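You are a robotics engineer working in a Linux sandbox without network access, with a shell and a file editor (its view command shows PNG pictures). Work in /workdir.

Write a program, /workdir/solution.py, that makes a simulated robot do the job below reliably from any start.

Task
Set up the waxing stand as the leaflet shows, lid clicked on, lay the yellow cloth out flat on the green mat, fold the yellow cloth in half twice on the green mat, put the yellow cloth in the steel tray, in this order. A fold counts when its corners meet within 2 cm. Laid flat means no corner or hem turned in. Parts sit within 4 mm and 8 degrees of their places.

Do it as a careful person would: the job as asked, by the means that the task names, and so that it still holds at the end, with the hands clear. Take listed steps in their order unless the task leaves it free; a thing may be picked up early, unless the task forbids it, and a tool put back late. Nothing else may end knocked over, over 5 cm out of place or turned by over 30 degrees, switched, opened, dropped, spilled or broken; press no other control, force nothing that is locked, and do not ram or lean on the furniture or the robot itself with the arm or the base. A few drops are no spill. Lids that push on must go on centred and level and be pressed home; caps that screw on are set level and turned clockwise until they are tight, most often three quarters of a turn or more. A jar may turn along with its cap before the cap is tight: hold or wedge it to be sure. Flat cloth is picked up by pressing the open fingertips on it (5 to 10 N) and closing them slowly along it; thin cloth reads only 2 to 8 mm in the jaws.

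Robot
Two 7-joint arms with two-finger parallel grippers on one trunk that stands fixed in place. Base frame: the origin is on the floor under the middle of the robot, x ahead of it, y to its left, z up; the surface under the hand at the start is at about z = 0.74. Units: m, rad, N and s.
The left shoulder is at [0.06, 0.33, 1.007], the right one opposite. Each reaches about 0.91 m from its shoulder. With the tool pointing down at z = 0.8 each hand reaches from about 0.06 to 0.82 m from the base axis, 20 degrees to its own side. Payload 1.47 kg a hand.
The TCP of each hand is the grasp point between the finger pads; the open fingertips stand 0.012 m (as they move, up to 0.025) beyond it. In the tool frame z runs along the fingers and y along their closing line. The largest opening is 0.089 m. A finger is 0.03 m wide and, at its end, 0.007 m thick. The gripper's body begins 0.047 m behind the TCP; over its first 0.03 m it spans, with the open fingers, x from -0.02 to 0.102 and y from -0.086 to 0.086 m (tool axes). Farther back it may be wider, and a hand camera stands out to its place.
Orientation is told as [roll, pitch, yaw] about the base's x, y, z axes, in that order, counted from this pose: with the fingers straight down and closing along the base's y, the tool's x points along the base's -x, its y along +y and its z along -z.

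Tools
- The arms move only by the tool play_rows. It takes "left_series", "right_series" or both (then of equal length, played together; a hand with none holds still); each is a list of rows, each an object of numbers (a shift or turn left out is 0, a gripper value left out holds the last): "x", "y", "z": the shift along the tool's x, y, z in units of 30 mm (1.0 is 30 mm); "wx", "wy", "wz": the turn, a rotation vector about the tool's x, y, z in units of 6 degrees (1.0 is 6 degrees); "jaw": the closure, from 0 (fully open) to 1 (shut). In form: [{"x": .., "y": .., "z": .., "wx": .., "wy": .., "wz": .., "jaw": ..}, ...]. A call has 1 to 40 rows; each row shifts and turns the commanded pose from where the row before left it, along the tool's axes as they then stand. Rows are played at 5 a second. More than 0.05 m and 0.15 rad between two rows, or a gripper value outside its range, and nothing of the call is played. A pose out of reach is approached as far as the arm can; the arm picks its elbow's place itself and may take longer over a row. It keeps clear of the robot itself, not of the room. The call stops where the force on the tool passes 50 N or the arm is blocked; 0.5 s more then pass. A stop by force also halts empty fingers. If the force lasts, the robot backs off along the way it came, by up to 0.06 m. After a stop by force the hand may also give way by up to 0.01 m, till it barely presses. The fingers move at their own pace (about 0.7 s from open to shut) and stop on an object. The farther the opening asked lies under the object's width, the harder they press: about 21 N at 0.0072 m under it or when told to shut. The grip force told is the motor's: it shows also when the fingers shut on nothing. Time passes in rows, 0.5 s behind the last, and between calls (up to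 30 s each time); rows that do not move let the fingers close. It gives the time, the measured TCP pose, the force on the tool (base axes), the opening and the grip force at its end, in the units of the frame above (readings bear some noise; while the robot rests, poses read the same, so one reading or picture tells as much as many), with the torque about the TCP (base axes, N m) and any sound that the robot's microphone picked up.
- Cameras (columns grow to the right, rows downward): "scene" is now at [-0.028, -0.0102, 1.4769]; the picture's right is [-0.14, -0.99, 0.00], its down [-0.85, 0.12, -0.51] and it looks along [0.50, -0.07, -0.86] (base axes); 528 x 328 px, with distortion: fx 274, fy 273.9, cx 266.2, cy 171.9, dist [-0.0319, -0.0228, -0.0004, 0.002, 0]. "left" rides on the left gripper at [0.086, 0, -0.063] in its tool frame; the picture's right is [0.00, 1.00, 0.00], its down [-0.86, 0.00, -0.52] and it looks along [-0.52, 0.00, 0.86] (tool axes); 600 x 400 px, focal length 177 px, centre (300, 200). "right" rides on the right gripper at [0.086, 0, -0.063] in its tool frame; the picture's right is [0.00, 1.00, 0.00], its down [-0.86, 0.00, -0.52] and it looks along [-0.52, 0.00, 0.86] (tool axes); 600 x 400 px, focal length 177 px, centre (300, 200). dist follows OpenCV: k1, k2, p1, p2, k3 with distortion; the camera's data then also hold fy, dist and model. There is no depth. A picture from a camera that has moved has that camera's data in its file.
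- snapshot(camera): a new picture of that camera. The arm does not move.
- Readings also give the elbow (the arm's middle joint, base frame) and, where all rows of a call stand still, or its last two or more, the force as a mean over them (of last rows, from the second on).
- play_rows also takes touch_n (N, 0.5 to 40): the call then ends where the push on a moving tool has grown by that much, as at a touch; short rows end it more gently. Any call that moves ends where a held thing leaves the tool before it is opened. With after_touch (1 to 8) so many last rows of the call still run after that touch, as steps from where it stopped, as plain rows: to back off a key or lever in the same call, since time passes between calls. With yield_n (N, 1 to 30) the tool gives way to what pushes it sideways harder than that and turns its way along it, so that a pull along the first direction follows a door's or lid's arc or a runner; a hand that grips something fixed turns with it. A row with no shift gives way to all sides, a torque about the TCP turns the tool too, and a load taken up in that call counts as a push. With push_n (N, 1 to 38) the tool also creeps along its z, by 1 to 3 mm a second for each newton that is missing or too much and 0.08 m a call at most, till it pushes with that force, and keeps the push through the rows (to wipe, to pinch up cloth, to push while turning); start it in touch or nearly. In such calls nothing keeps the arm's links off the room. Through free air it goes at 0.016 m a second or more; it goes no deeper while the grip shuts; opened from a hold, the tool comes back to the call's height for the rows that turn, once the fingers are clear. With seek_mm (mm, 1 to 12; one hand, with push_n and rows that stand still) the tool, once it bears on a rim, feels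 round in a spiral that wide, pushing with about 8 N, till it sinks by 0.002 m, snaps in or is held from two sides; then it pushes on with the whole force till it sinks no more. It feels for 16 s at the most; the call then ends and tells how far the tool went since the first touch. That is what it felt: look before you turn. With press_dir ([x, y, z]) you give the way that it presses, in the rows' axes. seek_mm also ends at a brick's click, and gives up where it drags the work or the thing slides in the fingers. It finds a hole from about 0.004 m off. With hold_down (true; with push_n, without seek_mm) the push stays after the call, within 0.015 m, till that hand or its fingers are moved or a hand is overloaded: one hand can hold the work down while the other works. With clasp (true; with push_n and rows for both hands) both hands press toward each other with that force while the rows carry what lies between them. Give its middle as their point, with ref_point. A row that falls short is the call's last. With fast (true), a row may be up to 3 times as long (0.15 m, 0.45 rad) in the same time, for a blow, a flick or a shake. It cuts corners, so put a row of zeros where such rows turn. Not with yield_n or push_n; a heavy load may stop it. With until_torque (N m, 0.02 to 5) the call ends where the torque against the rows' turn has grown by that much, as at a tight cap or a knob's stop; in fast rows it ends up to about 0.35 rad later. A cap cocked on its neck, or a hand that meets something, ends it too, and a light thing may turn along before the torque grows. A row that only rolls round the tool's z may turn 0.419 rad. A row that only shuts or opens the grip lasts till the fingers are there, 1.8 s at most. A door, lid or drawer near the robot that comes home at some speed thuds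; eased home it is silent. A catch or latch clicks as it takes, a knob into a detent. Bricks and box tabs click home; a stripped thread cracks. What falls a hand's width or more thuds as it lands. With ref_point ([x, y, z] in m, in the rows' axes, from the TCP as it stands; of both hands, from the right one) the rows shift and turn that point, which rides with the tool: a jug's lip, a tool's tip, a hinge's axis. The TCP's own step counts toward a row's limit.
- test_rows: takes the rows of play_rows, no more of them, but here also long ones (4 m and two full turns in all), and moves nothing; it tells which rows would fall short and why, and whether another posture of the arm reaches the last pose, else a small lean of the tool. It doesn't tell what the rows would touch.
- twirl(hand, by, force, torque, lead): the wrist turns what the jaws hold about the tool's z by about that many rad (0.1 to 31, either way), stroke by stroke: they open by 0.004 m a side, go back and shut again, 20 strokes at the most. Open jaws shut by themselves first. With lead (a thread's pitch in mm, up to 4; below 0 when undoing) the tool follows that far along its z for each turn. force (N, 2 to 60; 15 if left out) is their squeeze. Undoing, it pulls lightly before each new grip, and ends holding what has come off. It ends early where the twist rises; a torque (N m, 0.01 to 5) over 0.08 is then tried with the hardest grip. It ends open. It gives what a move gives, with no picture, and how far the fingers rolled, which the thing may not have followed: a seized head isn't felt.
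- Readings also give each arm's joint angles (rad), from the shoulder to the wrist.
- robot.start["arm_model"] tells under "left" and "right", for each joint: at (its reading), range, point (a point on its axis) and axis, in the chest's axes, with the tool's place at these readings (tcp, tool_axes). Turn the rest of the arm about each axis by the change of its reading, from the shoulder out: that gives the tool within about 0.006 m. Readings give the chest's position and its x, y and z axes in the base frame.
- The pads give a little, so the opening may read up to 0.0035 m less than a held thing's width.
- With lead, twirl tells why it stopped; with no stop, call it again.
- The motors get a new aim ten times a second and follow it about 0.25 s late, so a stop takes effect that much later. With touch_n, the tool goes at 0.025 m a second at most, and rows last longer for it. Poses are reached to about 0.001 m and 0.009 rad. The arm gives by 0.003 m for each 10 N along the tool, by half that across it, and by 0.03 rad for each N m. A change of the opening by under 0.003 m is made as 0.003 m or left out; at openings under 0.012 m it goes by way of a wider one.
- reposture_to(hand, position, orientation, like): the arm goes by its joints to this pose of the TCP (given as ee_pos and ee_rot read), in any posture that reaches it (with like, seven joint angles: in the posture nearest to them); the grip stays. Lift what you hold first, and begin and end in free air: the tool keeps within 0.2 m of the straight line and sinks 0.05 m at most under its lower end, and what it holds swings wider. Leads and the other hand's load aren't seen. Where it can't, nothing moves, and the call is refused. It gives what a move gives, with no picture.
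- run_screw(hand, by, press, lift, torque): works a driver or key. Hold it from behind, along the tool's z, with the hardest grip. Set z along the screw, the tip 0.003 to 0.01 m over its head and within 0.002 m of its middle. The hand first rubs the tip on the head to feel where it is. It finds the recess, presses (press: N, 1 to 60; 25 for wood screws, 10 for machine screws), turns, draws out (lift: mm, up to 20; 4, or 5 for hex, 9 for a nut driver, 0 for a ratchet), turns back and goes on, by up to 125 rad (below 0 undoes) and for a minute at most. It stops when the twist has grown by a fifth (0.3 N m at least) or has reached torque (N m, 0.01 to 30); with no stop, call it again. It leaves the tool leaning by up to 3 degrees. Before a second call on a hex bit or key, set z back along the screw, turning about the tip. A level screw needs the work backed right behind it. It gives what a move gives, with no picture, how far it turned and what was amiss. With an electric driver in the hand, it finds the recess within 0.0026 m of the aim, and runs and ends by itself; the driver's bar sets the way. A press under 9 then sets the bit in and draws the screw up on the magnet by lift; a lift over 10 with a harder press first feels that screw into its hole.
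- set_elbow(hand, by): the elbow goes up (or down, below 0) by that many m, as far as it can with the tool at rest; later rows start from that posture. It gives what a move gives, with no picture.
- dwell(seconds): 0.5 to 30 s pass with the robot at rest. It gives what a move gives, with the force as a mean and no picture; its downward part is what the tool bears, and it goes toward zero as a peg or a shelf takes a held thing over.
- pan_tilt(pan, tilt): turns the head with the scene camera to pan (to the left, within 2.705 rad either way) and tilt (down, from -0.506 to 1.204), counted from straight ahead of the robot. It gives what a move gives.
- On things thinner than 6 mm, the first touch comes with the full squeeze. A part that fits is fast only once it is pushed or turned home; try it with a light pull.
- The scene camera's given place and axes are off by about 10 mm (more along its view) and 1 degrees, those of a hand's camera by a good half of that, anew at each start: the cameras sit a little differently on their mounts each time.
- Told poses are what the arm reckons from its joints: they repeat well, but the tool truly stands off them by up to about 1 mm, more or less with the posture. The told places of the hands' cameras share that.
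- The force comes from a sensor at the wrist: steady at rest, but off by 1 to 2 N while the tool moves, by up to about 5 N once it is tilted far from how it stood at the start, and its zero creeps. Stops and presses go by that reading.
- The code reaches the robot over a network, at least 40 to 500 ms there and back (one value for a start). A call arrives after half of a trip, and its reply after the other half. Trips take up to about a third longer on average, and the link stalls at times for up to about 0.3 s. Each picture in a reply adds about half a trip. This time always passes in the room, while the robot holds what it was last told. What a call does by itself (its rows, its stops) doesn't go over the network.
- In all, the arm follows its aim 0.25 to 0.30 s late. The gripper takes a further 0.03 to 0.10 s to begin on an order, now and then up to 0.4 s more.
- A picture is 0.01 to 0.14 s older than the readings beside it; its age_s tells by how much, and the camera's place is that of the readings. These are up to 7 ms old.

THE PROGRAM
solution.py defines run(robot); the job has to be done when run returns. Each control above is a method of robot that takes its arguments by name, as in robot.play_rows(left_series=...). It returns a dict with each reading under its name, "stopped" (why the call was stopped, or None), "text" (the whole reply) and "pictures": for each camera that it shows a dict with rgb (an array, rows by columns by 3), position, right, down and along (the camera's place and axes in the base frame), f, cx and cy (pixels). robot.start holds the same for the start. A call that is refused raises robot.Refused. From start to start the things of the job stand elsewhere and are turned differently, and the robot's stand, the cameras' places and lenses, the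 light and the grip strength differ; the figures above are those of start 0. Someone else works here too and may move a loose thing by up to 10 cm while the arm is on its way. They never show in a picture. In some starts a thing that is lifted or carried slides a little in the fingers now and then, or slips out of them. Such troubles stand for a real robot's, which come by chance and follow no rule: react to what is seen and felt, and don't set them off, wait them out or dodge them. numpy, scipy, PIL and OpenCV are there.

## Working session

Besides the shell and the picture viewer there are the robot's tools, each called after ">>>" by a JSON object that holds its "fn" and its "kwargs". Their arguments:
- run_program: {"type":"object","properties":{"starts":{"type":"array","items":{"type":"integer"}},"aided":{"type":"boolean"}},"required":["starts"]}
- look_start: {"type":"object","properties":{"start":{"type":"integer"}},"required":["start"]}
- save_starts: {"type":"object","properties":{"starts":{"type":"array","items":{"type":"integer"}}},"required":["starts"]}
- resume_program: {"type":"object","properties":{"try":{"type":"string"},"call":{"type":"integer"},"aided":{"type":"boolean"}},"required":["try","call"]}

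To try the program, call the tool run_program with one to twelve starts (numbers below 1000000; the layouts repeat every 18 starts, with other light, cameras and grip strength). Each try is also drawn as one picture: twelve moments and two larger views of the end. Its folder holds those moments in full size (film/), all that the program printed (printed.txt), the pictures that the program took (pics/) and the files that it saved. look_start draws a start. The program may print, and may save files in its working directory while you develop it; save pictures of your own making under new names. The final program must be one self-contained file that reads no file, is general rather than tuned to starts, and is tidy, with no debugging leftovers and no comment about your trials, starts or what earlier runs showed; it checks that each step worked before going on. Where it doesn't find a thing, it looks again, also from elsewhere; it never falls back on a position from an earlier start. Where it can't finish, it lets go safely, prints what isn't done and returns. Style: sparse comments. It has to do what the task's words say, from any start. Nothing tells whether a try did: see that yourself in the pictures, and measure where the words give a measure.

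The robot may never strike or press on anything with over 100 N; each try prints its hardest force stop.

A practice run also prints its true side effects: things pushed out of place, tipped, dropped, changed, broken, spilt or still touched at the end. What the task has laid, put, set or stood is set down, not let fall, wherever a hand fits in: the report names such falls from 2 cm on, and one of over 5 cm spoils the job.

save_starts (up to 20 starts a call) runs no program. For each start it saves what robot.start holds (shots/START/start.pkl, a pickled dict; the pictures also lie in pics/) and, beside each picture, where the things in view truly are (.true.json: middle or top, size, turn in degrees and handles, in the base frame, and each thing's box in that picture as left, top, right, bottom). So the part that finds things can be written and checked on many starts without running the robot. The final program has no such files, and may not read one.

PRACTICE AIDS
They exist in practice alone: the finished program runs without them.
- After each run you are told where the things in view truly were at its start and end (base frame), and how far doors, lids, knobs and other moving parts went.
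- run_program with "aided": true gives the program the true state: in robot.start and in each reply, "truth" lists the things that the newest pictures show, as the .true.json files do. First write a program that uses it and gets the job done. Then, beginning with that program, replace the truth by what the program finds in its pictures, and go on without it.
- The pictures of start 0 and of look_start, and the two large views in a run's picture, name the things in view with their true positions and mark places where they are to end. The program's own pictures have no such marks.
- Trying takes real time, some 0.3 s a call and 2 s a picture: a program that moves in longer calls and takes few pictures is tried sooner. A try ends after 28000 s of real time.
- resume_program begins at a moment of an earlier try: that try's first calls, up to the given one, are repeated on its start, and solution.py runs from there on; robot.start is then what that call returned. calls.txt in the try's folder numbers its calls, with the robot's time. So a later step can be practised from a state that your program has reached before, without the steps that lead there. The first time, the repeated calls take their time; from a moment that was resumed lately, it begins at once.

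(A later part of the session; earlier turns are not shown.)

```bash
cd /workdir; cat dev/vision.py dev/site.py
```

```text
TABLE = 0.74
MAT_TOP = 0.743
MAT_SIDE = 0.39


def turned(points, yaw):
    points = np.asarray(points, float)
    R = rotvec([0, 0, yaw])
    return points @ R.T if points.shape[-1] == 3 else points @ R[:2, :2].T


def placed(points, place):
    """Points of a model that stands at place: x, y and yaw."""
    points = turned(points, place[2])
    points[..., :2] += place[:2]
    return points


def level(xy, z):
    xy = np.asarray(xy, float)
    return np.concatenate([xy, np.full(xy.shape[:-1] + (1,), z)], -1)


def rectangle(length, width):
    return np.array([[1, -1], [1, 1], [-1, 1], [-1, -1]]) * [length / 2, width / 2]


def circle(radius, n=24):
    return radius * heading(np.arange(n) * 2 * np.pi / n).T


def along_outline(corners, spacing, margin=0.0):
    """Points on the sides of a polygon, and the way of the side at each."""
    points, ways = [], []
    for a, b in zip(corners, np.roll(corners, -1, 0)):
        length = np.linalg.norm(b - a)
        n = max(1, int((length - 2 * margin) / spacing))
        for s in margin + (np.arange(n) + 0.5) / n * (length - 2 * margin):
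            points.append(a + s * unit(b - a))
            ways.append(unit(b - a))
    return np.array(points), np.array(ways)


def sample(image, px):
    return ndimage.map_coordinates(image, [px[..., 1], px[..., 0]], order=1, mode='nearest')


class View:
    """A picture with its camera; mount is the camera's turn and shift from where it is told to be."""

    def __init__(self, picture, mount=np.zeros(6)):
        self.rgb = np.asarray(picture['rgb'], np.float32)
        self.told = np.array(picture['position']), np.array([picture[k] for k in ('right', 'down', 'along')])
        self.focal = np.array([picture['f'], picture.get('fy', picture['f'])])
        self.centre = np.array([picture['cx'], picture['cy']]) - 0.5
        self.dist = np.array(picture.get('dist', np.zeros(5)), float)
        self.clear = np.ones(self.rgb.shape[:2], np.uint8)
        self.set_mount(mount)

    def set_mount(self, mount):
        position, axes = self.told
        self.position, self.axes = position + mount[3:] @ axes, rotvec(mount[:3]) @ axes

    def distort(self, u):
        k1, k2, p1, p2, k3 = self.dist
        x, y = u[..., 0], u[..., 1]
        r = np.minimum(x * x + y * y, 2.0)
        scale = 1 + r * (k1 + r * (k2 + r * k3))
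        return np.stack([x * scale + 2 * p1 * x * y + p2 * (r + 2 * x * x),
                         y * scale + 2 * p2 * x * y + p1 * (r + 2 * y * y)], -1)

    def project(self, points):
        c = (np.asarray(points) - self.position) @ self.axes.T
        return self.distort(c[..., :2] / np.maximum(c[..., 2:], 1e-3)) * self.focal + self.centre

    def rays(self, px):
        seen = (np.asarray(px, float) - self.centre) / self.focal
        u = seen.copy()
        for _ in range(8 if self.dist.any() else 0):
            u += seen - self.distort(u)
        return level(u, 1.0) @ self.axes

    def on_level(self, px, z):
        rays = self.rays(px)
        return self.position[:2] + rays[..., :2] * (z - self.position[2]) / np.minimum(rays[..., 2:], -1e-3)

    def shows(self, px):
        rows, columns = self.clear.shape
        i = np.rint(np.clip(px, -1, 1e4)).astype(int)
        inside = (i[..., 0] > 0) & (i[..., 0] < columns - 1) & (i[..., 1] > 0) & (i[..., 1] < rows - 1)
        return inside & (self.clear[np.clip(i[..., 1], 0, rows - 1), np.clip(i[..., 0], 0, columns - 1)] > 0)

    def hide(self, points, margin=3):
        points = points[(points - self.position) @ self.axes[2] > 0.01]
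        if len(points):
            hull = cv2.convexHull(np.rint(self.project(points)).astype(np.int32))
            cv2.fillConvexPoly(self.clear, hull, 0)
            cv2.polylines(self.clear, [hull], True, 0, 2 * margin)

    def edges(self, image, points, ways, reach, least=2.5):
        """Where the image falls most steeply across each piece of an outline that runs anticlockwise from above."""
        px = self.project(points)
        way = self.project(points + 0.001 * ways) - px
        normal = way[:, ::-1] * [-1, 1] / np.linalg.norm(way, axis=1, keepdims=True)
        offsets = np.arange(-reach - 1, reach + 1.1, 0.5)
        lines = px[:, None] + offsets[:, None] * normal[:, None]
        fall = -ndimage.gaussian_filter1d(sample(image, lines), 1.6, axis=1, order=1, mode='nearest') * 2
        best = np.clip(fall.argmax(1), 1, len(offsets) - 2)
        a, b, c = (fall[np.arange(len(px)), best + k] for k in (-1, 0, 1))
        shift = offsets[best] + 0.25 * np.clip((a - c) / np.minimum(a - 2 * b + c, -1e-9), -2, 2)
        found = px + shift[:, None] * normal
        good = (b > least) & (np.abs(shift) < reach) & self.shows(found + 3 * normal) & self.shows(found - 3 * normal)
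        return good, found, normal

    def tone(self, name, linear=False):
        """How much each pixel has of a colour. On the log scale shade matters little; the linear keeps edges true."""
        r, g, b = np.moveaxis(self.rgb if linear else np.log(self.rgb + 12), -1, 0)
        return {'bright': lambda: r,
                'dark': lambda: -g,
                'pale': lambda: b,
                'green': lambda: g - r,
                'warm': lambda: r - b,
                'blue': lambda: b - r,
                'red': lambda: r - g - np.abs(g - b),
                'yellow': lambda: np.minimum(r, g) - b,
                'orange': lambda: np.minimum(r - b, 2.5 * (g - b))}[name]()


class Plan:
    """A grid over a part of the table, on which pictures are laid out as seen from straight above."""

    def __init__(self, low, high, cell):
        self.cell = cell
        self.xy = np.stack(np.meshgrid(*(np.arange(a, b, cell) for a, b in zip(low, high)), indexing='ij'), -1)

    def of(self, view, image, z):
        px = view.project(level(self.xy, z)).astype(np.float32)
        laid = cv2.remap(image, px[..., 0], px[..., 1], cv2.INTER_LINEAR)
        return np.where(view.shows(px), laid, np.nan)


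class Shape:
    """The outline of a thing's top, and the colour in which it stands out."""

    def __init__(self, outline, z, tone, least, solid_from=None, cell=0.002, sides=range(4), yaws=None, rim=False):
        self.outline, self.z, self.tone, self.least, self.cell, self.sides = outline, z, tone, least, cell, sides
        self.edge = 'dark' if rim else tone
        self.cues = [(tone, (1, 0, -1))] + [('dark', (0.5, -1, 0.5))] * rim
        self.radius = np.linalg.norm(outline, axis=1).max()
        self.round = len(outline) > 4
        self.yaws = [0.0] if self.round else np.arange(*(yaws or (0, np.pi)), 2 * cell / self.radius)
        self.levels = [z] if solid_from is None else [solid_from, (solid_from + z) / 2, z]
        self.points, self.ways = along_outline(level(outline, z), min(0.005, self.radius / 20), 0 if self.round else 0.002)
        self.outward = self.ways[:, 1::-1] * [1, -1]
        self.side = np.rint(np.arctan2(self.outward[:, 1], self.outward[:, 0]) / (np.pi / 2)).astype(int) % 4

    def lifted(self, rise):
        shape = copy.copy(self)
        shape.z, shape.points, shape.levels = self.z + rise, self.points + rise * UP, [z + rise for z in self.levels]
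        return shape

    def near(self, views, place, within):
        """The outline's place if it is found close to the given one."""
        starts = self.search(views, place[:2] - within - self.cell, place[:2] + within + self.cell)
        for start, least in [(start, 0.55) for start in starts] + [(place, 0.8)]:
            found, share = self.fit(views, start)
            if share > least:
                return found
        return None

    def laid_out(self, views, plan, tone):
        laid = np.array([np.min([plan.of(v, v.tone(tone), z) for z in self.levels], 0) for v in views])
        seen = np.isfinite(laid).sum(0)
        nearest = ndimage.distance_transform_edt(seen == 0, return_distances=False, return_indices=True)
        image = np.nansum(laid, 0) / np.maximum(seen, 1)
        return cv2.GaussianBlur((image[tuple(nearest)] if seen.any() else image).astype(np.float32), (0, 0), 0.7)

    def search(self, views, low, high, count=1, barred=None):
        """The best places of the outline, judged mainly by the contrast at its weakest side."""
        cell, half = self.cell, int(self.radius / self.cell) + 4
        plan = Plan(np.subtract(low, half * cell), np.add(high, half * cell), cell)
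        cues = [(self.laid_out(views, plan, tone), weights) for tone, weights in self.cues]
        best, turn = np.full(plan.xy.shape[:2], -9.0), np.zeros(plan.xy.shape[:2])
        for yaw in self.yaws:
            scores = np.zeros((len(self.sides),) + best.shape)
            for score, side in zip(scores, self.sides):
                for image, weights in cues:
                    kernel = np.zeros((2 * half + 1,) * 2, np.float32)
                    for offset, weight in zip((-1.8, 0, 1.8), weights):
                        points = (self.points[:, :2] + offset * cell * self.outward)[self.side == side]
                        cells = np.rint(turned(points, yaw) / cell).astype(int) + half
                        np.add.at(kernel, tuple(cells.T), weight / len(points))
                    score += cv2.filter2D(image, -1, kernel)
            score = 0.8 * scores.min(0) + 0.2 * scores.mean(0)
            turn[score > best] = yaw
            best = np.maximum(best, score)
        best[np.any((plan.xy < low) | (plan.xy > high), -1)] = -9
        if barred:
            best[barred(plan.xy)] = -9
        found = []
        while len(found) < count and best.max() > self.least:
            i = np.unravel_index(best.argmax(), best.shape)
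            found.append(np.r_[plan.xy[i], turn[i]])
            self.last = best[i]
            best[np.linalg.norm(plan.xy - plan.xy[i], axis=-1) < 0.035] = -9
        return found

    def sightings(self, view, place, reach, all_sides=False):
        """Edge points for the sides that face away from the camera: only they are true outlines."""
        points = placed(self.points, place)
        good, found, normal = view.edges(view.tone(self.edge, linear=True), points, turned(self.ways, place[2]), reach)
        away = np.sum(turned(self.outward, place[2]) * (view.position - points)[:, :2], 1) < 0.004
        away = (away | all_sides) & view.shows(view.project(points))
        good &= away
        return self.points[good], found[good], normal[good], away.sum()

    @staticmethod
    def misfit(views, sightings, place):
        return np.concatenate([np.sum((v.project(placed(points, place)) - found) * normal, 1)
                               for v, (points, found, normal, _) in zip(views, sightings)])

    def fit(self, views, place, reaches=(7, 3, 2)):
        """Refines a place on the edges in the pictures; gives it and the share of the outline that bears it out."""
        for reach in reaches:
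            seen, start = [self.sightings(v, place, reach) for v in views], np.array(place, float)
            result = least_squares(lambda p: np.r_[self.misfit(views, seen, p), (p - start) * [50, 50, 2]], start,
                                   loss='cauchy', f_scale=reach / 4, x_scale=[0.002, 0.002, 0.03])
            place = result.x
        shown = max(sum(s[3] for s in seen), 0.25 * len(self.points))
        return place, np.sum(np.abs(result.fun[:-3]) < 1.5) / shown


MAT = Shape(rectangle(MAT_SIDE, MAT_SIDE), MAT_TOP, 'green', 0.15, cell=0.007, yaws=(-0.8, 0.8))
PLATE = Shape(rectangle(0.25, 0.1), 0.748, 'bright', 0.3, cell=0.004)
LEAFLET = Shape(rectangle(0.03, 0.42), 0.745, 'bright', 0.4, cell=0.005, sides=(1, 2, 3), yaws=(-0.7, 0.7))
TRAY = Shape(rectangle(0.218, 0.218), 0.765, 'pale', 0.11, cell=0.003, yaws=(-np.pi / 4, np.pi / 4))
TRAY.cues = [('pale', (-0.5, 1, -0.5))]
CAMERA = np.array([0.086, 0, -0.063])
PARK = {h: Pose([0.34, 0.42 * s, 1.06], 2.6 * s) for h, s in SIDE.items()}
PARK_JOINTS = [-0.3, -0.3, 0.0, 2.3, 0.0, 1.1, -0.85]


def prism(outline, place, low, high):
    points = along_outline(outline, 0.008)[0]
    heights = np.linspace(low, high, int((high - low) / 0.012) + 2)
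    return placed(np.concatenate([level(points, z) for z in heights]), place)


def strain(hand, pose):
    """What a pose costs the arm; infinite out of reach."""
    span = stretch(hand, pose)
    if not 0.135 < span < ARM_SPAN or wrist_room(hand, pose.p, pose.yaw) < 0.12:
        return np.inf
    return 40 * max(0, 0.19 - span) + 20 * max(0, span - 0.6) + 2.5 * np.linalg.norm(pose.lean)


def own_yaw(hand, p, yaw):
    """The same yaw, counted as the hand's last joint can take it."""
    middle = azimuth(hand, p) + SIDE[hand] * np.pi
    return middle + wrap(yaw - middle)


def drawn_in(hand, pose):
    while stretch(hand, pose) > ARM_SPAN:
        pose = pose.shifted(at(-0.005 * heading(azimuth(hand, pose.p)), 0))
    return pose


class Site:
    """What is known of the table, and moves that keep clear of it."""

    def __init__(self, body):
        self.body = body
        self.mounts = {}
        self.obstacles = {}
        self.mat = self.leaflet = None

    def cloud(self, but=()):
        return np.concatenate([[[0, 0, 0]]] + [c for name, c in self.obstacles.items() if name not in but])

    def room(self, pose, width, cloud):
        corners = np.concatenate([box_corners(box) for box in hand_boxes(width)[[1, 2, 4, 5, 6, 7, 8]]])
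        near = cloud[np.linalg.norm(cloud - pose.p + 0.1 * pose.R[:, 2], axis=1) < 0.25]
        above = np.min(corners @ pose.R[2]) + pose.p[2] - TABLE
        return min(above, clearance(pose, width, near)) if len(near) else above

    def other_hand(self, hand):
        other = HANDS[hand == 'left']
        pose = self.body.aim[other]
        wrist = pose.p - 0.27 * pose.R[:, 2]
        arm = np.linspace(wrist, self.body.state[other + '_elbow'], 8)[:, None] + 0.06 * np.r_[np.eye(3), -np.eye(3)]
        return np.r_[hand_points(pose, self.body.width(other)), arm.reshape(-1, 3)]

    def route(self, hand, goal, floor, width, but=()):
        """The lowest clear way up, across and down."""
        here, cloud = self.body.aim[hand], np.r_[self.cloud(but), self.other_hand(hand)]
        options = []
        for rise in np.arange(0, 0.2, 0.03):
            a, b = (drawn_in(hand, p.raised(max(p.p[2], floor + rise))) for p in (here, goal))
            for share in (0.5, 0.0, 1.0):
                middle = a.toward(b, share)
                middle = drawn_in(hand, Pose((a.p + b.p) / 2, middle.yaw, middle.lean))
                poses = [p.toward(q, t) for p, q in ((a, middle), (middle, b)) for t in np.linspace(0, 1, 7)]
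                room = min(self.room(p, width, cloud) for p in poses)
                sound = all(stretch(hand, p) > 0.135 and wrist_room(hand, p.p, p.yaw) > 0 for p in poses)
                options.append((min(room, 0.02) - (not sound), -len(options), [a, middle, b, goal]))
                if options[-1][0] >= 0.02:
                    return options[-1][2]
        return max(options)[2]

    def tuck(self, hand):
        elbow = np.array(self.body.state[hand + '_elbow'])[:2] - SHOULDER[hand][:2]
        if abs(elbow @ heading(azimuth(hand, self.body.aim[hand].p) + np.pi / 2)) > 0.07:
            self.body.call('set_elbow', hand=hand, by=0.2)

    def unwind(self, hand):
        """Takes an empty arm whose wrist has flipped over back to its usual posture."""
        body, pose = self.body, PARK[hand]
        if body.state[hand + '_joint angles'][5] < 0:
            log('STAGE unwind', hand, np.round(body.state[hand + '_joint angles'], 2))
            body.go(hand, drawn_in(hand, body.aim[hand].raised(pose.p[2])))
            body.call('reposture_to', hand=hand, position=pose.p.tolist(), like=PARK_JOINTS,
                      orientation=[0.0, 0.0, pose.yaw])
            body.aim[hand] = body.pose(hand)

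    def travel(self, hand, goal, floor=0.86, jaw=None, but=(), **options):
        body = self.body
        width = body.width(hand) if jaw is None else max(body.width(hand), OPENING * (1 - jaw))
        self.tuck(hand)
        arrived = body.go(hand, *self.route(hand, goal, floor, width, but), jaw=jaw, rest=2, **options)
        self.tuck(hand)
        return arrived

    def park(self, *hands):
        for hand in hands:
            self.travel(hand, PARK[hand], floor=0.95)

    def look(self, camera):
        view = View(self.body.call('snapshot', camera=camera)['pictures'][camera], self.mounts.get(camera, np.zeros(6)))
        if camera in HANDS:
            pose = self.body.pose(camera)
            for box in [*hand_boxes(self.body.width(camera))[:6], np.array([(-0.03, -0.056, -0.056), (0.032, 0.056, -0.045)])]:
                view.hide(box_corners(box) @ pose.R.T + pose.p)
        return view

    def viewpoint(self, hand, point, yaw=None, lean=None, behind=0.0):
        """A pose that brings the hand's camera to the point or as near to it as may be."""
        cloud, way = np.r_[self.cloud(), self.other_hand(hand)], heading(azimuth(hand, point))
        wish = self.body.aim[hand].yaw if yaw is None else own_yaw(hand, point, yaw)
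        options = []
        for turn in np.arange(-3, 3.1, 0.25):
            for tilt in [0 * way, 0.2 * way, 0.4 * way] if lean is None else [lean]:
                for back in (0, 0.02, 0.05, 0.1, 0.15, 0.2, 0.3, -0.05, -0.1):
                    pose = Pose(point, wish + turn, tilt)
                    pose = pose.shifted(at(-back * way, 0) - pose.R @ (CAMERA - [behind, 0, 0]))
                    cost = strain(hand, pose) + 25 * abs(back) + abs(turn) * (0.3 if yaw is None else 4)
                    options.append((cost, len(options), pose))
        for cost, _, pose in sorted(options):
            if np.isfinite(cost) and self.room(pose, OPENING, cloud) > 0.02:
                return pose
        raise Mishap('found no place to look from')

    def look_from(self, hand, point, yaw=None, lean=None, jaw=None, behind=0.0):
        self.unwind(hand)
        self.travel(hand, self.viewpoint(hand, point, yaw, lean, behind), jaw=jaw)
        return self.look(hand)

    def find_mat(self):
        self.body.follow({h: [self.body.aim[h].raised(max(1.03, self.body.aim[h].p[2]))] for h in HANDS}, jaw=1)
        self.park(*HANDS)
        for head in (None, (0, 1.0), (0.4, 0.9), (-0.4, 0.9), (0, 0.7)):
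            if head:
                self.body.call('pan_tilt', pan=head[0], tilt=head[1])
            view = self.look('scene')
            for place in MAT.search([view], (0.25, -0.5), (0.85, 0.5)):
                self.mat, share = MAT.fit([view], place)
                if share > 0.4:
                    return
        raise Trouble('the green mat is not to be seen')

    def calibrate(self, camera, views):
        """Finds how a camera really sits, from the mat's edges in its pictures."""
        x = np.r_[np.zeros(6), self.mat]
        doubt = np.r_[[0.02] * 3, [0.01] * 3, [0.02, 0.02, 0.05] if camera in HANDS else [1e-5] * 3]

        def misfit(y, seen):
            for view in views:
                view.set_mount(y[:6])
            return np.r_[MAT.misfit(views, seen, y[6:]), (y - np.r_[np.zeros(6), self.mat]) / doubt]

        for reach in (25, 8, 3, 2):
            seen = [MAT.sightings(view, x[6:], reach, all_sides=True) for view in views]
            x = least_squares(misfit, x, loss='cauchy', f_scale=reach / 6, x_scale=doubt, args=(seen,)).x
            off = misfit(x, seen)[:-9]
        if np.sum(np.abs(off) < 1) < 100 * len(views):
            return False
        self.mounts[camera], self.mat = x[:6], x[6:]
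        return True

    def study_mat(self, hand):
        side, views = SIDE[hand], []
        for attempt in range(2):
            for ahead, aside, height, yaw, lean in ((0.05, 0.2, 0.28, 3.1, 0), (0.05, -0.05, 0.2, 3.1, 0),
                                                    (-0.1, -0.1, 0.25, 1.6, 0), (0.0, -0.05, 0.25, 1.6, 0.4),
                                                    (-0.1, 0.1, 0.3, 0.3, 0)):
                point = at(self.mat[:2] + [ahead, side * aside], TABLE + height + 0.03 * attempt)
                views.append(self.look_from(hand, point, side * yaw, np.array([0, -side * lean]), jaw=1))
            if self.calibrate(hand, views):
                return views
        raise Trouble(f'the {hand} camera does not show the mat clearly')

    def note_leaflet(self, views):
        for place in LEAFLET.search(views, self.mat[:2] + [0.1, -0.3], self.mat[:2] + [0.45, 0.7]):
            across, up = np.meshgrid(np.linspace(-0.22, 0.22, 23), np.linspace(0, 1, 18))
            sheet = np.stack([0.193 * up - 0.018, across, TABLE + 0.268 * up], -1).reshape(-1, 3)
            self.leaflet, self.obstacles['leaflet'] = place, placed(sheet, place)

    def behind_leaflet(self, xy):
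        if self.leaflet is None:
            return np.zeros(xy.shape[:-1], bool)
        ahead, aside = np.moveaxis(turned(xy - self.leaflet[:2], -self.leaflet[2]), -1, 0)
        return (ahead > -0.02) & (np.abs(aside) < 0.21 + 0.2 * ahead)
```

```bash
cd /workdir; sed -n 1,450p dev/cloth.py
```

```text
CLOTH = 0.314
LYING = MAT_TOP + 0.002
SHUT = fingertip(0)
FLAP = 0.032
YAWS = {h: side * np.pi / 2 for h, side in SIDE.items()}
CORNERS = np.array([[1, -1], [1, 1], [-1, 1], [-1, -1]])


def across(v):
    return np.array([-v[1], v[0]])


def swung(pose, lean):
    """The pose leaned further about the shut fingertips."""
    leaned = Pose(pose.p, pose.yaw, pose.lean + lean)
    return leaned.shifted(SHUT * (pose.R[:, 2] - leaned.R[:, 2]))


def hands_apart(poses, width=0.003):
    return clearance(poses['left'], width, hand_points(poses['right'], width))


class Silhouette:
    """The largest yellow patch around a point, as seen from above."""

    def __init__(self, views, centre, half, z=LYING, cell=0.001, least=0.35):
        plan = self.plan = Plan(centre - half, centre + half, cell)
        total = weights = 0
        for view in views:
            laid = plan.of(view, view.tone('yellow'), z)
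            weight = np.isfinite(laid) / np.linalg.norm(level(plan.xy, z) - view.position, axis=-1) ** 8
            total, weights = total + weight * np.nan_to_num(laid), weights + weight
        image = cv2.GaussianBlur((total / np.maximum(weights, 1e-9)).astype(np.float32), (0, 0), 1)
        labels, count = ndimage.label(ndimage.binary_opening(image > least, iterations=2))
        self.mask = ndimage.binary_fill_holes(labels == 1 + np.argmax(np.bincount(labels.ravel(), minlength=2)[1:]))
        self.share = self.mask.sum() * (cell / CLOTH) ** 2
        if self:
            self.mask |= ndimage.binary_dilation(self.mask, iterations=4, mask=image > least)
            edge = max(cv2.findContours(self.mask.astype(np.uint8), cv2.RETR_EXTERNAL, cv2.CHAIN_APPROX_NONE)[0], key=len)
            self.points, self.edge = plan.xy[self.mask], plan.xy[edge[:, 0, 1], edge[:, 0, 0]]
            self.centre = self.points.mean(0)
            self.whole = not (ndimage.binary_dilation(self.mask, iterations=2) & (weights == 0)).any()

    def __bool__(self):
        return bool(self.share > 0.03)

    def thickest(self):
        depth = ndimage.distance_transform_edt(self.mask)
        return self.plan.xy[np.unravel_index(depth.argmax(), depth.shape)]

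    def tip(self, way, within=0.05):
        """The point that lies farthest that way, and the direction from it into the cloth."""
        reach = self.edge @ unit(way)
        tip = self.edge[reach > reach.max() - 0.0015]
        tip = tip[np.linalg.norm(tip - tip[len(tip) // 2], axis=1) < 0.02].mean(0)
        return tip, unit(self.points[np.linalg.norm(self.points - tip, axis=1) < within].mean(0) - tip)

    def crossing(self, point, way, within=0.02):
        """Where the outline is met from the point, going that way."""
        beside = self.edge[np.abs((self.edge - point) @ across(way)) < within]
        reach = (beside - point) @ way
        return point + way * np.median(reach[reach > reach.max() - 0.03])

    def line(self, a, b, begin, end):
        """A straight fit to the outline beside that part of the way from a to b, as a point and a direction."""
        way = unit(b - a)
        along, off = (self.edge - a) @ way, (self.edge - a) @ across(way)
        use = (along > begin) & (along < end) & (np.abs(off) < 0.035)
        if use.sum() < 10:
            return a, way
        slope, offset = np.polyfit(along[use], off[use], 1)
        return a + offset * across(way), unit(way + slope * across(way))

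    def corner(self, way, end=0.055):
        """Where the hems beside the tip would meet, and their directions from there, the clockwise one first."""
        tip, inward = self.tip(way)
        (p, u), (q, v) = (self.line(tip, tip + turned(inward, turn), 0.012, end) for turn in (-np.pi / 4, np.pi / 4))
        meet = p + u * ((q - p) @ across(v)) / min(u @ across(v), -0.3)
        return meet if np.linalg.norm(meet - tip) < 0.02 else tip, np.array([u, v])

    def covers(self, points):
        index = np.rint((points - self.plan.xy[0, 0]) / self.plan.cell).astype(int)
        return self.mask[tuple(np.clip(index, 0, np.array(self.mask.shape) - 1).T)]

    def straight(self, corner, along, inward):
        """How far from the corner the outline keeps to that direction."""
        reach = np.arange(0.008, 0.15, 0.004)
        hem = corner + reach[:, None] * along
        return reach[np.argmin(np.r_[self.covers(hem + 0.004 * inward) & ~self.covers(hem - 0.004 * inward), False][:len(reach)] & (reach < reach[-1]))]

    def corners(self, yaw=0.0, begin=0.02, end=0.08):
        """The four tips, anticlockwise from the far right, and where the hems beside them would meet."""
        tips = np.array([self.tip(turned(way, yaw))[0] for way in CORNERS])
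        meets = []
        for i, tip in enumerate(tips):
            (p, u), (q, v) = (self.line(tip, tips[(i + k) % 4], begin, end) for k in (1, -1))
            meet = p + u * ((q - p) @ across(v)) / np.copysign(max(abs(u @ across(v)), 0.3), u @ across(v))
            meets.append(meet if np.linalg.norm(meet - tip) < 0.04 else tip)
        return tips, np.array(meets)


class Pinch:
    """The pads land on two points; the second stays where it is, unless they are to meet half way."""

    def __init__(self, outer, inner, yaw=None, centred=False, lean=0.0, step=0.0):
        self.way, self.width = unit(inner - outer), np.linalg.norm(inner - outer)
        self.middle, self.yaw, self.lean, self.step = (outer + inner) / 2, yaw, lean, step
        self.shift = 0 if centred else self.width / 2

    @staticmethod
    def around(point, way, width, yaw=None):
        return Pinch(point - width / 2 * way, point + width / 2 * way, yaw, centred=True)

    @staticmethod
    def inside(point, inward, begin, end, yaw=None, centred=False, lean=0.0, step=0.0):
        return Pinch(point + begin * inward, point + end * inward, yaw, centred, lean, step)


class Cloth:
    """Handles the cloth with both hands."""

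    def __init__(self, site):
        self.site, self.body = site, site.body
        self.tray, self.whereabouts, self.slack = None, None, 0.0
        self.zero, self.landed, self.pinched = {}, {}, {}
        self.end = 1 if site.mat[0] < 0.51 else -1
        self.centre = site.mat[:2] + [np.interp(site.mat[0], (0.42, 0.58), (0.015, -0.015)), -0.008]

    def spot(self, ahead, aside, z):
        return at(self.centre + [ahead, aside], z)

    def aside(self, hand):
        side = SIDE[hand]
        y = side * max(0.42, side * self.centre[1] + 0.42)
        self.site.travel(hand, Pose([0.36, y, 1.05], side * 1.6), floor=0.92)

    def look_at(self, hand, point, yaw):
        view = self.site.look_from(hand, at(point, MAT_TOP + 0.24), yaw, jaw=1, behind=0.05)
        return Silhouette([view], np.asarray(point[:2]), 0.2)

    def survey(self):
        """Both hands look at their halves of the mat."""
        mat = self.site.mat
        for hand in HANDS:
            self.site.unwind(hand)
        self.bring({h: Pose(at(mat[:2] + [0.05 - 0.1 * mat[0], side * 0.16], 0.945), side * np.pi / 2, (0, -side * 0.18))
                    for h, side in SIDE.items()}, jaw=1)
        seen = Silhouette([self.site.look(h) for h in HANDS], mat[:2], 0.25)
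        if seen:
            self.whereabouts = seen.centre
            tips, meets = seen.corners()
            log('survey', round(seen.share, 3), seen.whole, 'blunt', (np.linalg.norm(tips - meets, axis=1) * 1000).round(), 'sides', (np.linalg.norm(tips - np.roll(tips, -1, 0), axis=1) * 1000).round()); cloth_truth(); show(seen, *tips, *meets)
        return seen

    def bring(self, poses, jaw=None, floor=0.81):
        """Takes empty hands to their poses; together if the way is clear."""
        site, body = self.site, self.body
        if len(poses) == 2:
            routes = {h: [drawn_in(h, p.raised(max(p.p[2], floor))) for p in (body.aim[h], goal)] + [goal] for h, goal in poses.items()}
            tracks, cloud = body.steps(routes, 0.05), site.cloud()
            if all(hands_apart(dict(zip(tracks, pair)), 0.06) > 0.015 and
                   all(site.room(p, 0.06, cloud) > 0.008 and stretch(h, p) > 0.135 for h, p in zip(tracks, pair))
                   for pair in zip(*tracks.values())) and body.follow(routes, jaw=jaw, rest=2):
                return [site.tuck(h) for h in poses]
        for hand in sorted(poses, key=lambda h: -site.room(poses[h], OPENING, site.other_hand(h))):
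            if not site.travel(hand, poses[hand], floor, jaw.get(hand) if isinstance(jaw, dict) else jaw):
                site.travel(hand, poses[hand], floor + 0.05)

    @staticmethod
    def touching(hand, point, yaw, width, z, least=0.0):
        """The pose that has the fingertips' lowest edge at the point, leaning across the jaws if the reach needs it."""
        way = heading(yaw) * np.sign(np.cos(yaw - azimuth(hand, point)))
        if stretch(hand, Pose(at(point, z + SHUT), yaw)) < 0.17:
            way = -way
        for lean in np.arange(least, 0.7, 0.02):
            pose = Pose(at(point, z), yaw, lean * way)
            low = fingertip(width) * pose.R[:, 2] - 0.015 * at(way * np.cos(lean) * min(0.7, 8 * lean), np.sin(lean))
            pose = pose.shifted(-low)
            if 0.17 < stretch(hand, pose) and stretch(hand, pose.shifted(0.04 * UP)) < ARM_SPAN:
                break
        return pose

    def pinch_pose(self, hand, pinch, z, cloud):
        options = []
        for turn in (-np.pi / 2, np.pi / 2):
            yaw = own_yaw(hand, pinch.middle, bearing(pinch.way) + turn)
            pose = self.touching(hand, pinch.middle, yaw, pinch.width, z, pinch.lean)
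            pose = swung(pose, pinch.step / (pinch.width + 0.007) * pinch.way)
            wish = self.body.aim[hand].yaw if pinch.yaw is None else pinch.yaw
            cost = strain(hand, pose) + abs(yaw - wish) * (0.2 if pinch.yaw is None else 2)
            options.append((cost + 500 * max(0, 0.01 - self.site.room(pose, pinch.width, cloud)), turn, pose))
        return min(options)[2]

    def press(self, poses, jaws, push):
        """Sets the fingertips down on the cloth."""
        body = self.body
        self.bring({h: p.shifted(0.04 * UP) for h, p in poses.items()}, {h: jaws[h] for h in poses})
        if any(np.linalg.norm(body.aim[h].p[:2] - p.p[:2]) > 0.02 for h, p in poses.items()):
            raise Mishap('the hand does not get to the cloth')
        self.zero.update({h: body.load(h) for h in poses}); log('  zero', [body.load(h) for h in poses])
        body.follow({h: [p] for h, p in poses.items()}, step=0.02, rest=1)
        self.bear(jaws, push)

    def bear(self, jaws, push):
        for _ in range(3):
            self.slide({h: self.body.aim[h] for h in jaws}, {h: [jaw] * 5 for h, jaw in jaws.items()}, push)
            if all(self.body.force(h)[2] > push / 2 for h in jaws):
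                break

    def slide(self, goals, jaws, push):
        """Moves the hands along the table and their jaws through the given closures, pressing all the while."""
        body, series = self.body, {}
        for hand, goal in goals.items():
            rows = body.rows_through([body.aim[hand].toward(goal, t) for t in np.linspace(0, 1, len(jaws[hand]) + 1)])
            series[hand + '_series'] = [dict(row, jaw=float(j)) for row, j in zip(rows + [{}] * 2, np.pad(jaws[hand], (0, 2), 'edge'))]
        way = {'press_dir': [float(v) for v in -body.aim[hand].R[2]]} if len(goals) == 1 else {}
        body.call('play_rows', **series, push_n=push, **way)
        body.aim.update({h: body.pose(h) for h in goals})

    def drag(self, shifts, jaws, push):
        self.slide({h: self.body.aim[h].shifted(at(shift, 0)) for h, shift in shifts.items()}, jaws, push)

    def imbalance(self, hand):
        """Where the load lies between the pads, from -1 to 1 along the tool's y."""
        pose, (force, torque) = self.body.aim[hand], self.body.load(hand) - self.zero[hand]
        tips = at(SHUT * pose.R[:2, 2], MAT_TOP - pose.p[2])
        lever = (torque - np.cross(tips, force)) @ np.cross(pose.R[:, 1], UP) / max(force[2], 1)
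        return float(np.clip(lever / (self.body.width(hand) / 2 + 0.0035), -1, 1))

    def level_pads(self, jaws, push):
        """Rocks the hands till both pads bear: one that only hovers doesn't take the cloth along."""
        aim = self.body.aim
        for gain in (0.022, 0.018, 0.018, 0.015, 0.015):
            off = {h: self.imbalance(h) for h in jaws}
            log('  imbalance', np.array(list(off.values())).round(2), [self.body.force(h)[2] for h in jaws])
            if max(map(abs, off.values())) < 0.25:
                break
            self.slide({h: swung(aim[h], gain * o * abs(o) ** 0.5 * aim[h].R[:2, 1]) for h, o in off.items()},
                       {h: [j] * 2 for h, j in jaws.items()}, push)

    def rise(self, hands, by=0.04, **options):
        self.body.follow({h: [drawn_in(h, self.body.aim[h].shifted(by * UP))] for h in hands}, step=0.02, **options)

    def land(self, pinches, push, top=LYING):
        """Sets the open pads down; tells whether there is room for both hands."""
        poses, cloud = {}, self.site.cloud()
        for hand, pinch in pinches.items():
            other = [self.site.other_hand(hand)] * (len(pinches) == 1) + [hand_points(p, pinch.width) for p in poses.values()]
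            poses[hand] = self.pinch_pose(hand, pinch, top + 0.004, np.concatenate([cloud] + other))
        if len(poses) == 2 and hands_apart(poses, pinch.width) < 0.008:
            log('too close')
            return False
        self.press(poses, {h: jaw_for(p.width) for h, p in pinches.items()}, push)
        return True

    def pinch(self, pinches, push=9, top=LYING, **options):
        """Pinches up the cloth and lifts it a little; tells whether each of the hands has it."""
        return self.land(pinches, push, top) and self.gather(pinches, push, **options)

    def close(self, pinches, push):
        jaws = {h: jaw_for(p.width) for h, p in pinches.items()}
        if not any(p.step for p in pinches.values()):
            self.level_pads(jaws, push)
        self.landed.update({h: self.body.aim[h] for h in pinches})
        self.drag({h: p.shift * p.way for h, p in pinches.items()}, {h: np.linspace(j, 1, 9)[1:] for h, j in jaws.items()}, push)
        for hand in [h for h in pinches if self.body.width(h) > 0.012]:
            self.site.tuck(hand)
            self.drag({hand: np.zeros(2)}, {hand: np.linspace(jaw_for(self.body.width(hand)), 1, 7)[1:]}, push)
        self.pinched.update({h: self.body.aim[h] for h in pinches})
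        log('pinched', [(self.body.aim[h].p, self.body.aim[h].lean.round(2), self.body.width(h)) for h in pinches])
        for _ in range(2):
            self.rise(pinches, 0.012, jaw=1, rest=2)
            if all(self.body.width(h) < 0.004 for h in pinches):
                break
        log('lifted', [self.body.width(h) for h in pinches]); cloth_truth()

    def close_again(self, pinches, push):
        """Lets the pinched ridge stand and gathers more cloth into it."""
        body, jaws = self.body, {h: jaw_for(p.width) for h, p in pinches.items()}
        goals = {h: self.landed[h].shifted(0.004 * UP) for h in pinches}
        body.follow({h: [body.aim[h]] * 2 + [p.raised(body.aim[h].p[2]), p] for h, p in goals.items()}, jaw=jaws, step=0.01)
        self.bear(jaws, push)
        self.close(pinches, push)

    def fingertips(self, hand):
        pose = self.pinched[hand]
        return (pose.p + SHUT * pose.R[:, 2])[:2]

    def gather(self, pinches, push, firm=0.0014):
        """Closes the pads along the cloth; a hand that has too little of it gathers more at the same place."""
        self.close(pinches, push)
        for wider in (0.003, 0.006):
            weak = {h: Pinch.around(p.middle, p.way, p.width + wider) for h, p in pinches.items() if self.body.width(h) < firm}
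            if weak:
                self.close_again(weak, push)
            firm = min(firm, 0.0014)
        return self.holding(*pinches)

    def holding(self, *hands):
        return all(self.body.width(h) > 0.001 for h in hands)

    def carry(self, routes, step=0.03, **options):
        body = self.body
        for leg in zip(*routes.values()):
            for _ in range(3):
                arrived = body.follow({h: [p] for h, p in zip(routes, leg)}, step=step, **options)
                if not self.holding(*routes):
                    raise Mishap('the cloth slipped out of the fingers')
                for hand in routes:
                    self.site.tuck(hand)
                if arrived:
                    break

    @staticmethod
    def held(hand, point, yaw):
        return reaching(hand, point, yaw, most=1.2)

    def let_go(self, *hands, away=(0, 0)):
        self.body.grip(hands, [jaw_for(0.06)] * 3)
        self.body.follow({h: [drawn_in(h, self.body.aim[h].shifted(at(away, z))) for z in (0.03, 0.09)] for h in hands}, step=0.02)

    def find(self):
        """Looks for the cloth with the head; gives a point on it."""
        site = self.site
        site.park(*HANDS)
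        for pan, tilt in ((-0.35, 0.95), (0, 1.0), (-0.7, 0.9), (0.4, 0.9)):
            self.body.call('pan_tilt', pan=pan, tilt=tilt)
            seen = Silhouette([site.look('scene')], site.mat[:2] + [0, -0.1], 0.55, TABLE + 0.025, 0.004, 0.5)
            if seen.share > 0.06:
                return seen.thickest()
        raise Trouble('the yellow cloth is not to be seen')

    def view_heap(self, z=TABLE + 0.015):
        """Finds the cloth, and the tray too if the cloth lies at it."""
        site, point = self.site, self.find() if self.whereabouts is None else self.whereabouts
        for attempt in range(4):
            view = site.look_from('right', at(point, 1.08 + 0.03 * attempt), jaw=1, behind=0.06)
            if self.tray is None or self.over_rim(point)[0] < 0.03:
                self.tray = next(iter(TRAY.search([view], point - 0.12, point + 0.12)), self.tray)
            seen = Silhouette([view], point, 0.27, z, least=0.45)
            if seen and seen.whole and self.tray is not None:
                break
            point = seen.centre if seen else self.find()
        if not seen or self.tray is None:
            raise Trouble(f'the {"steel tray" if seen else "yellow cloth"} is not to be seen')
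        self.whereabouts = seen.centre
        return seen

    def over_rim(self, point):
        """How far the point lies outside the tray's rim, and the way along the rim there."""
        local = turned(point - self.tray[:2], -self.tray[2])
        return np.abs(local).max() - 0.109, heading(self.tray[2] + np.pi / 2 * (abs(local[0]) > abs(local[1])))

    def take_tip(self, favoured=(0, 0)):
        """Takes the cloth with the right hand by the tip that sticks out most; gives the way from there into it."""
        def merit(tip):
            reach = np.linalg.norm(tip - SHOULDER['right'][:2])
            return np.linalg.norm(tip - middle) + tip @ favoured - 3 * max(0, reach - 0.74, 0.3 - reach)

        for attempt in range(5):
            seen = self.view_heap()
            middle = self.tray[:2] if self.over_rim(seen.centre)[0] < 0 else seen.centre
            tip, inward = max((seen.tip(heading(a), 0.06) for a in np.arange(0, 6.2, np.pi / 12)), key=lambda t: merit(t[0]))
            place = tip + (0.038 + 0.01 * attempt) * inward
            outside, along = self.over_rim(place)
            if abs(outside) > 0.04:
                place, along = place + 0.005 * inward, turned(inward, np.pi / 4)
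            log('heap', self.tray, tip, inward, place, outside, seen.whole); show(seen, tip, place)
            yaw = -1.45 * np.pi - wrap(np.pi / 2 - bearing(inward))
            if self.pinch({'right': Pinch.around(place, along, 0.044, yaw)}, top=TABLE + 0.03, firm=0.0018):
                return inward
            self.let_go('right')
        raise Trouble('the cloth could not be picked up')

    def trail(self, yaw):
        """Lets the cloth hang from the right hand and draws it out over the mat to the right; gives where its tail will be."""
        here, ahead = self.body.aim['right'], np.interp(self.centre[0], (0.4, 0.65), (0.04, -0.1))
        start, end = self.spot(ahead, 0.13, 1.19), self.spot(ahead, -0.35, 0.84)
        over = at((here.p + start) / 2 if here.p[1] > self.centre[1] - 0.2 or here.p[2] > 0.82 else here.p, start[2])
        yaw = np.clip(wrap(yaw + np.pi) - np.pi, azimuth('right', start) - 5.9, azimuth('right', end) - 0.25)
        log('trail', round(here.yaw, 2), round(yaw, 2))
        self.carry({'right': [self.held('right', over, here.yaw), self.held('right', start, yaw)]}, step=0.04)
        self.body.call('dwell', seconds=4)
        self.carry({'right': [self.held('right', p, yaw) for p in np.linspace(start - 0.06 * UP, end, 4)]}, step=0.04)
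        log('trailed'); cloth_truth()
        self.whereabouts = end[:2] + [0, 0.18]
        return end[:2] + [0.02, 0.31]

    def corner_pinch(self, hand, seen, way, end, flap, turn=0.0, least=0.0):
        """A pinch on the side hem by a corner, its ridge along the hem between the hands; None unless the corner lies open."""
        if not seen:
            return None
        corner, hems = seen.corner(way)
        along, inward = hems[::SIDE[hand] * end]
        lengths = seen.straight(corner, along, inward), seen.straight(corner, inward, along)
        clean = abs(along @ inward) < (0.22 if least else 0.35) and lengths[0] > 1.5 * least and lengths[1] > least
        log('tip', corner, along, inward, clean, [round(1000 * v) for v in lengths]); show(seen, corner)
        point = corner + flap * along + 0.013 * inward
        if clean and np.linalg.norm(point - SHOULDER[hand][:2]) < 0.77:
            return Pinch.around(point, along, 0.039, YAWS[hand] + turn)
        return None

    def pair(self, ahead, z, gap, yaws):
        return {h: [self.held(h, self.spot(ahead, side * gap / 2, z), yaws[h])] for h, side in SIDE.items()}

    def tension(self):
        return (self.body.force('right') - self.body.force('left'))[1] / 2

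    def hang(self, ahead, depth, apart, yaws):
        """Lifts the cloth till it hangs taut between the hands; gives their height and distance."""
        body, top = self.body, MAT_TOP + SHUT + depth + 0.015
        here = {h: body.aim[h] for h in HANDS}
        gap = np.clip(np.linalg.norm(here['left'].p - here['right'].p) - 0.015, 0.265, apart)
        there = self.pair(ahead, top, gap, yaws)
        for turn in (0.5, 1, 0):
            half = {h: self.held(h, (here[h].p + there[h][0].p) / 2 + 0.03 * UP, here[h].toward(there[h][0], turn).yaw) for h in HANDS}
            room = min(hands_apart(dict(zip(HANDS, pair))) for pair in zip(*body.steps({h: [half[h]] + there[h] for h in HANDS}, 0.05).values()))
            if room > 0.004:
                break
        else:
            raise Mishap('the hands are in the way of each other')
        self.carry({h: [half[h]] + there[h] for h in HANDS}, rest=2)
        slack, trace = self.tension(), []
        while gap < apart - 0.001:
            gap = min(apart, gap + 0.009)
            self.carry(self.pair(ahead, top, gap, yaws), rest=2)
            trace.append(round(self.tension() - slack, 1))
            if self.tension() > slack + 1.2:
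                gap -= 0.005
                break
        log('hanging', round(gap, 3), 'room', round(room, 3), round(slack, 1), trace); cloth_truth()
        return top, gap

    def lay(self, begin, end, depth, apart, yaws, roll=0.0):
        begin, end = np.clip([begin, end], 0.23 - self.centre[0], [0.88, 0.9] - self.centre[0])
        top, gap = self.hang(begin, depth, apart, yaws)
        if roll:
            rolled = self.pair(begin + 0.12 * roll, top, gap, yaws)
            self.carry({h: [drawn_in(h, swung(p, [roll, 0]))] for h, (p,) in rolled.items()}, rest=4); cloth_truth('rolled')
            self.carry(self.pair(begin, top, gap, yaws))
        for share in (0, 0.5, 1):
            self.carry(self.pair(begin + share * (end - begin), top - 0.025 + share * (0.85 - top), gap, yaws))
        log('laid'); cloth_truth()
        return gap

    def open_up(self, regrip):
        """From any state to lying roughly open: one corner trails, the next two hang from the diagonal."""
        end, turn = self.end, self.end * np.pi / 4
```

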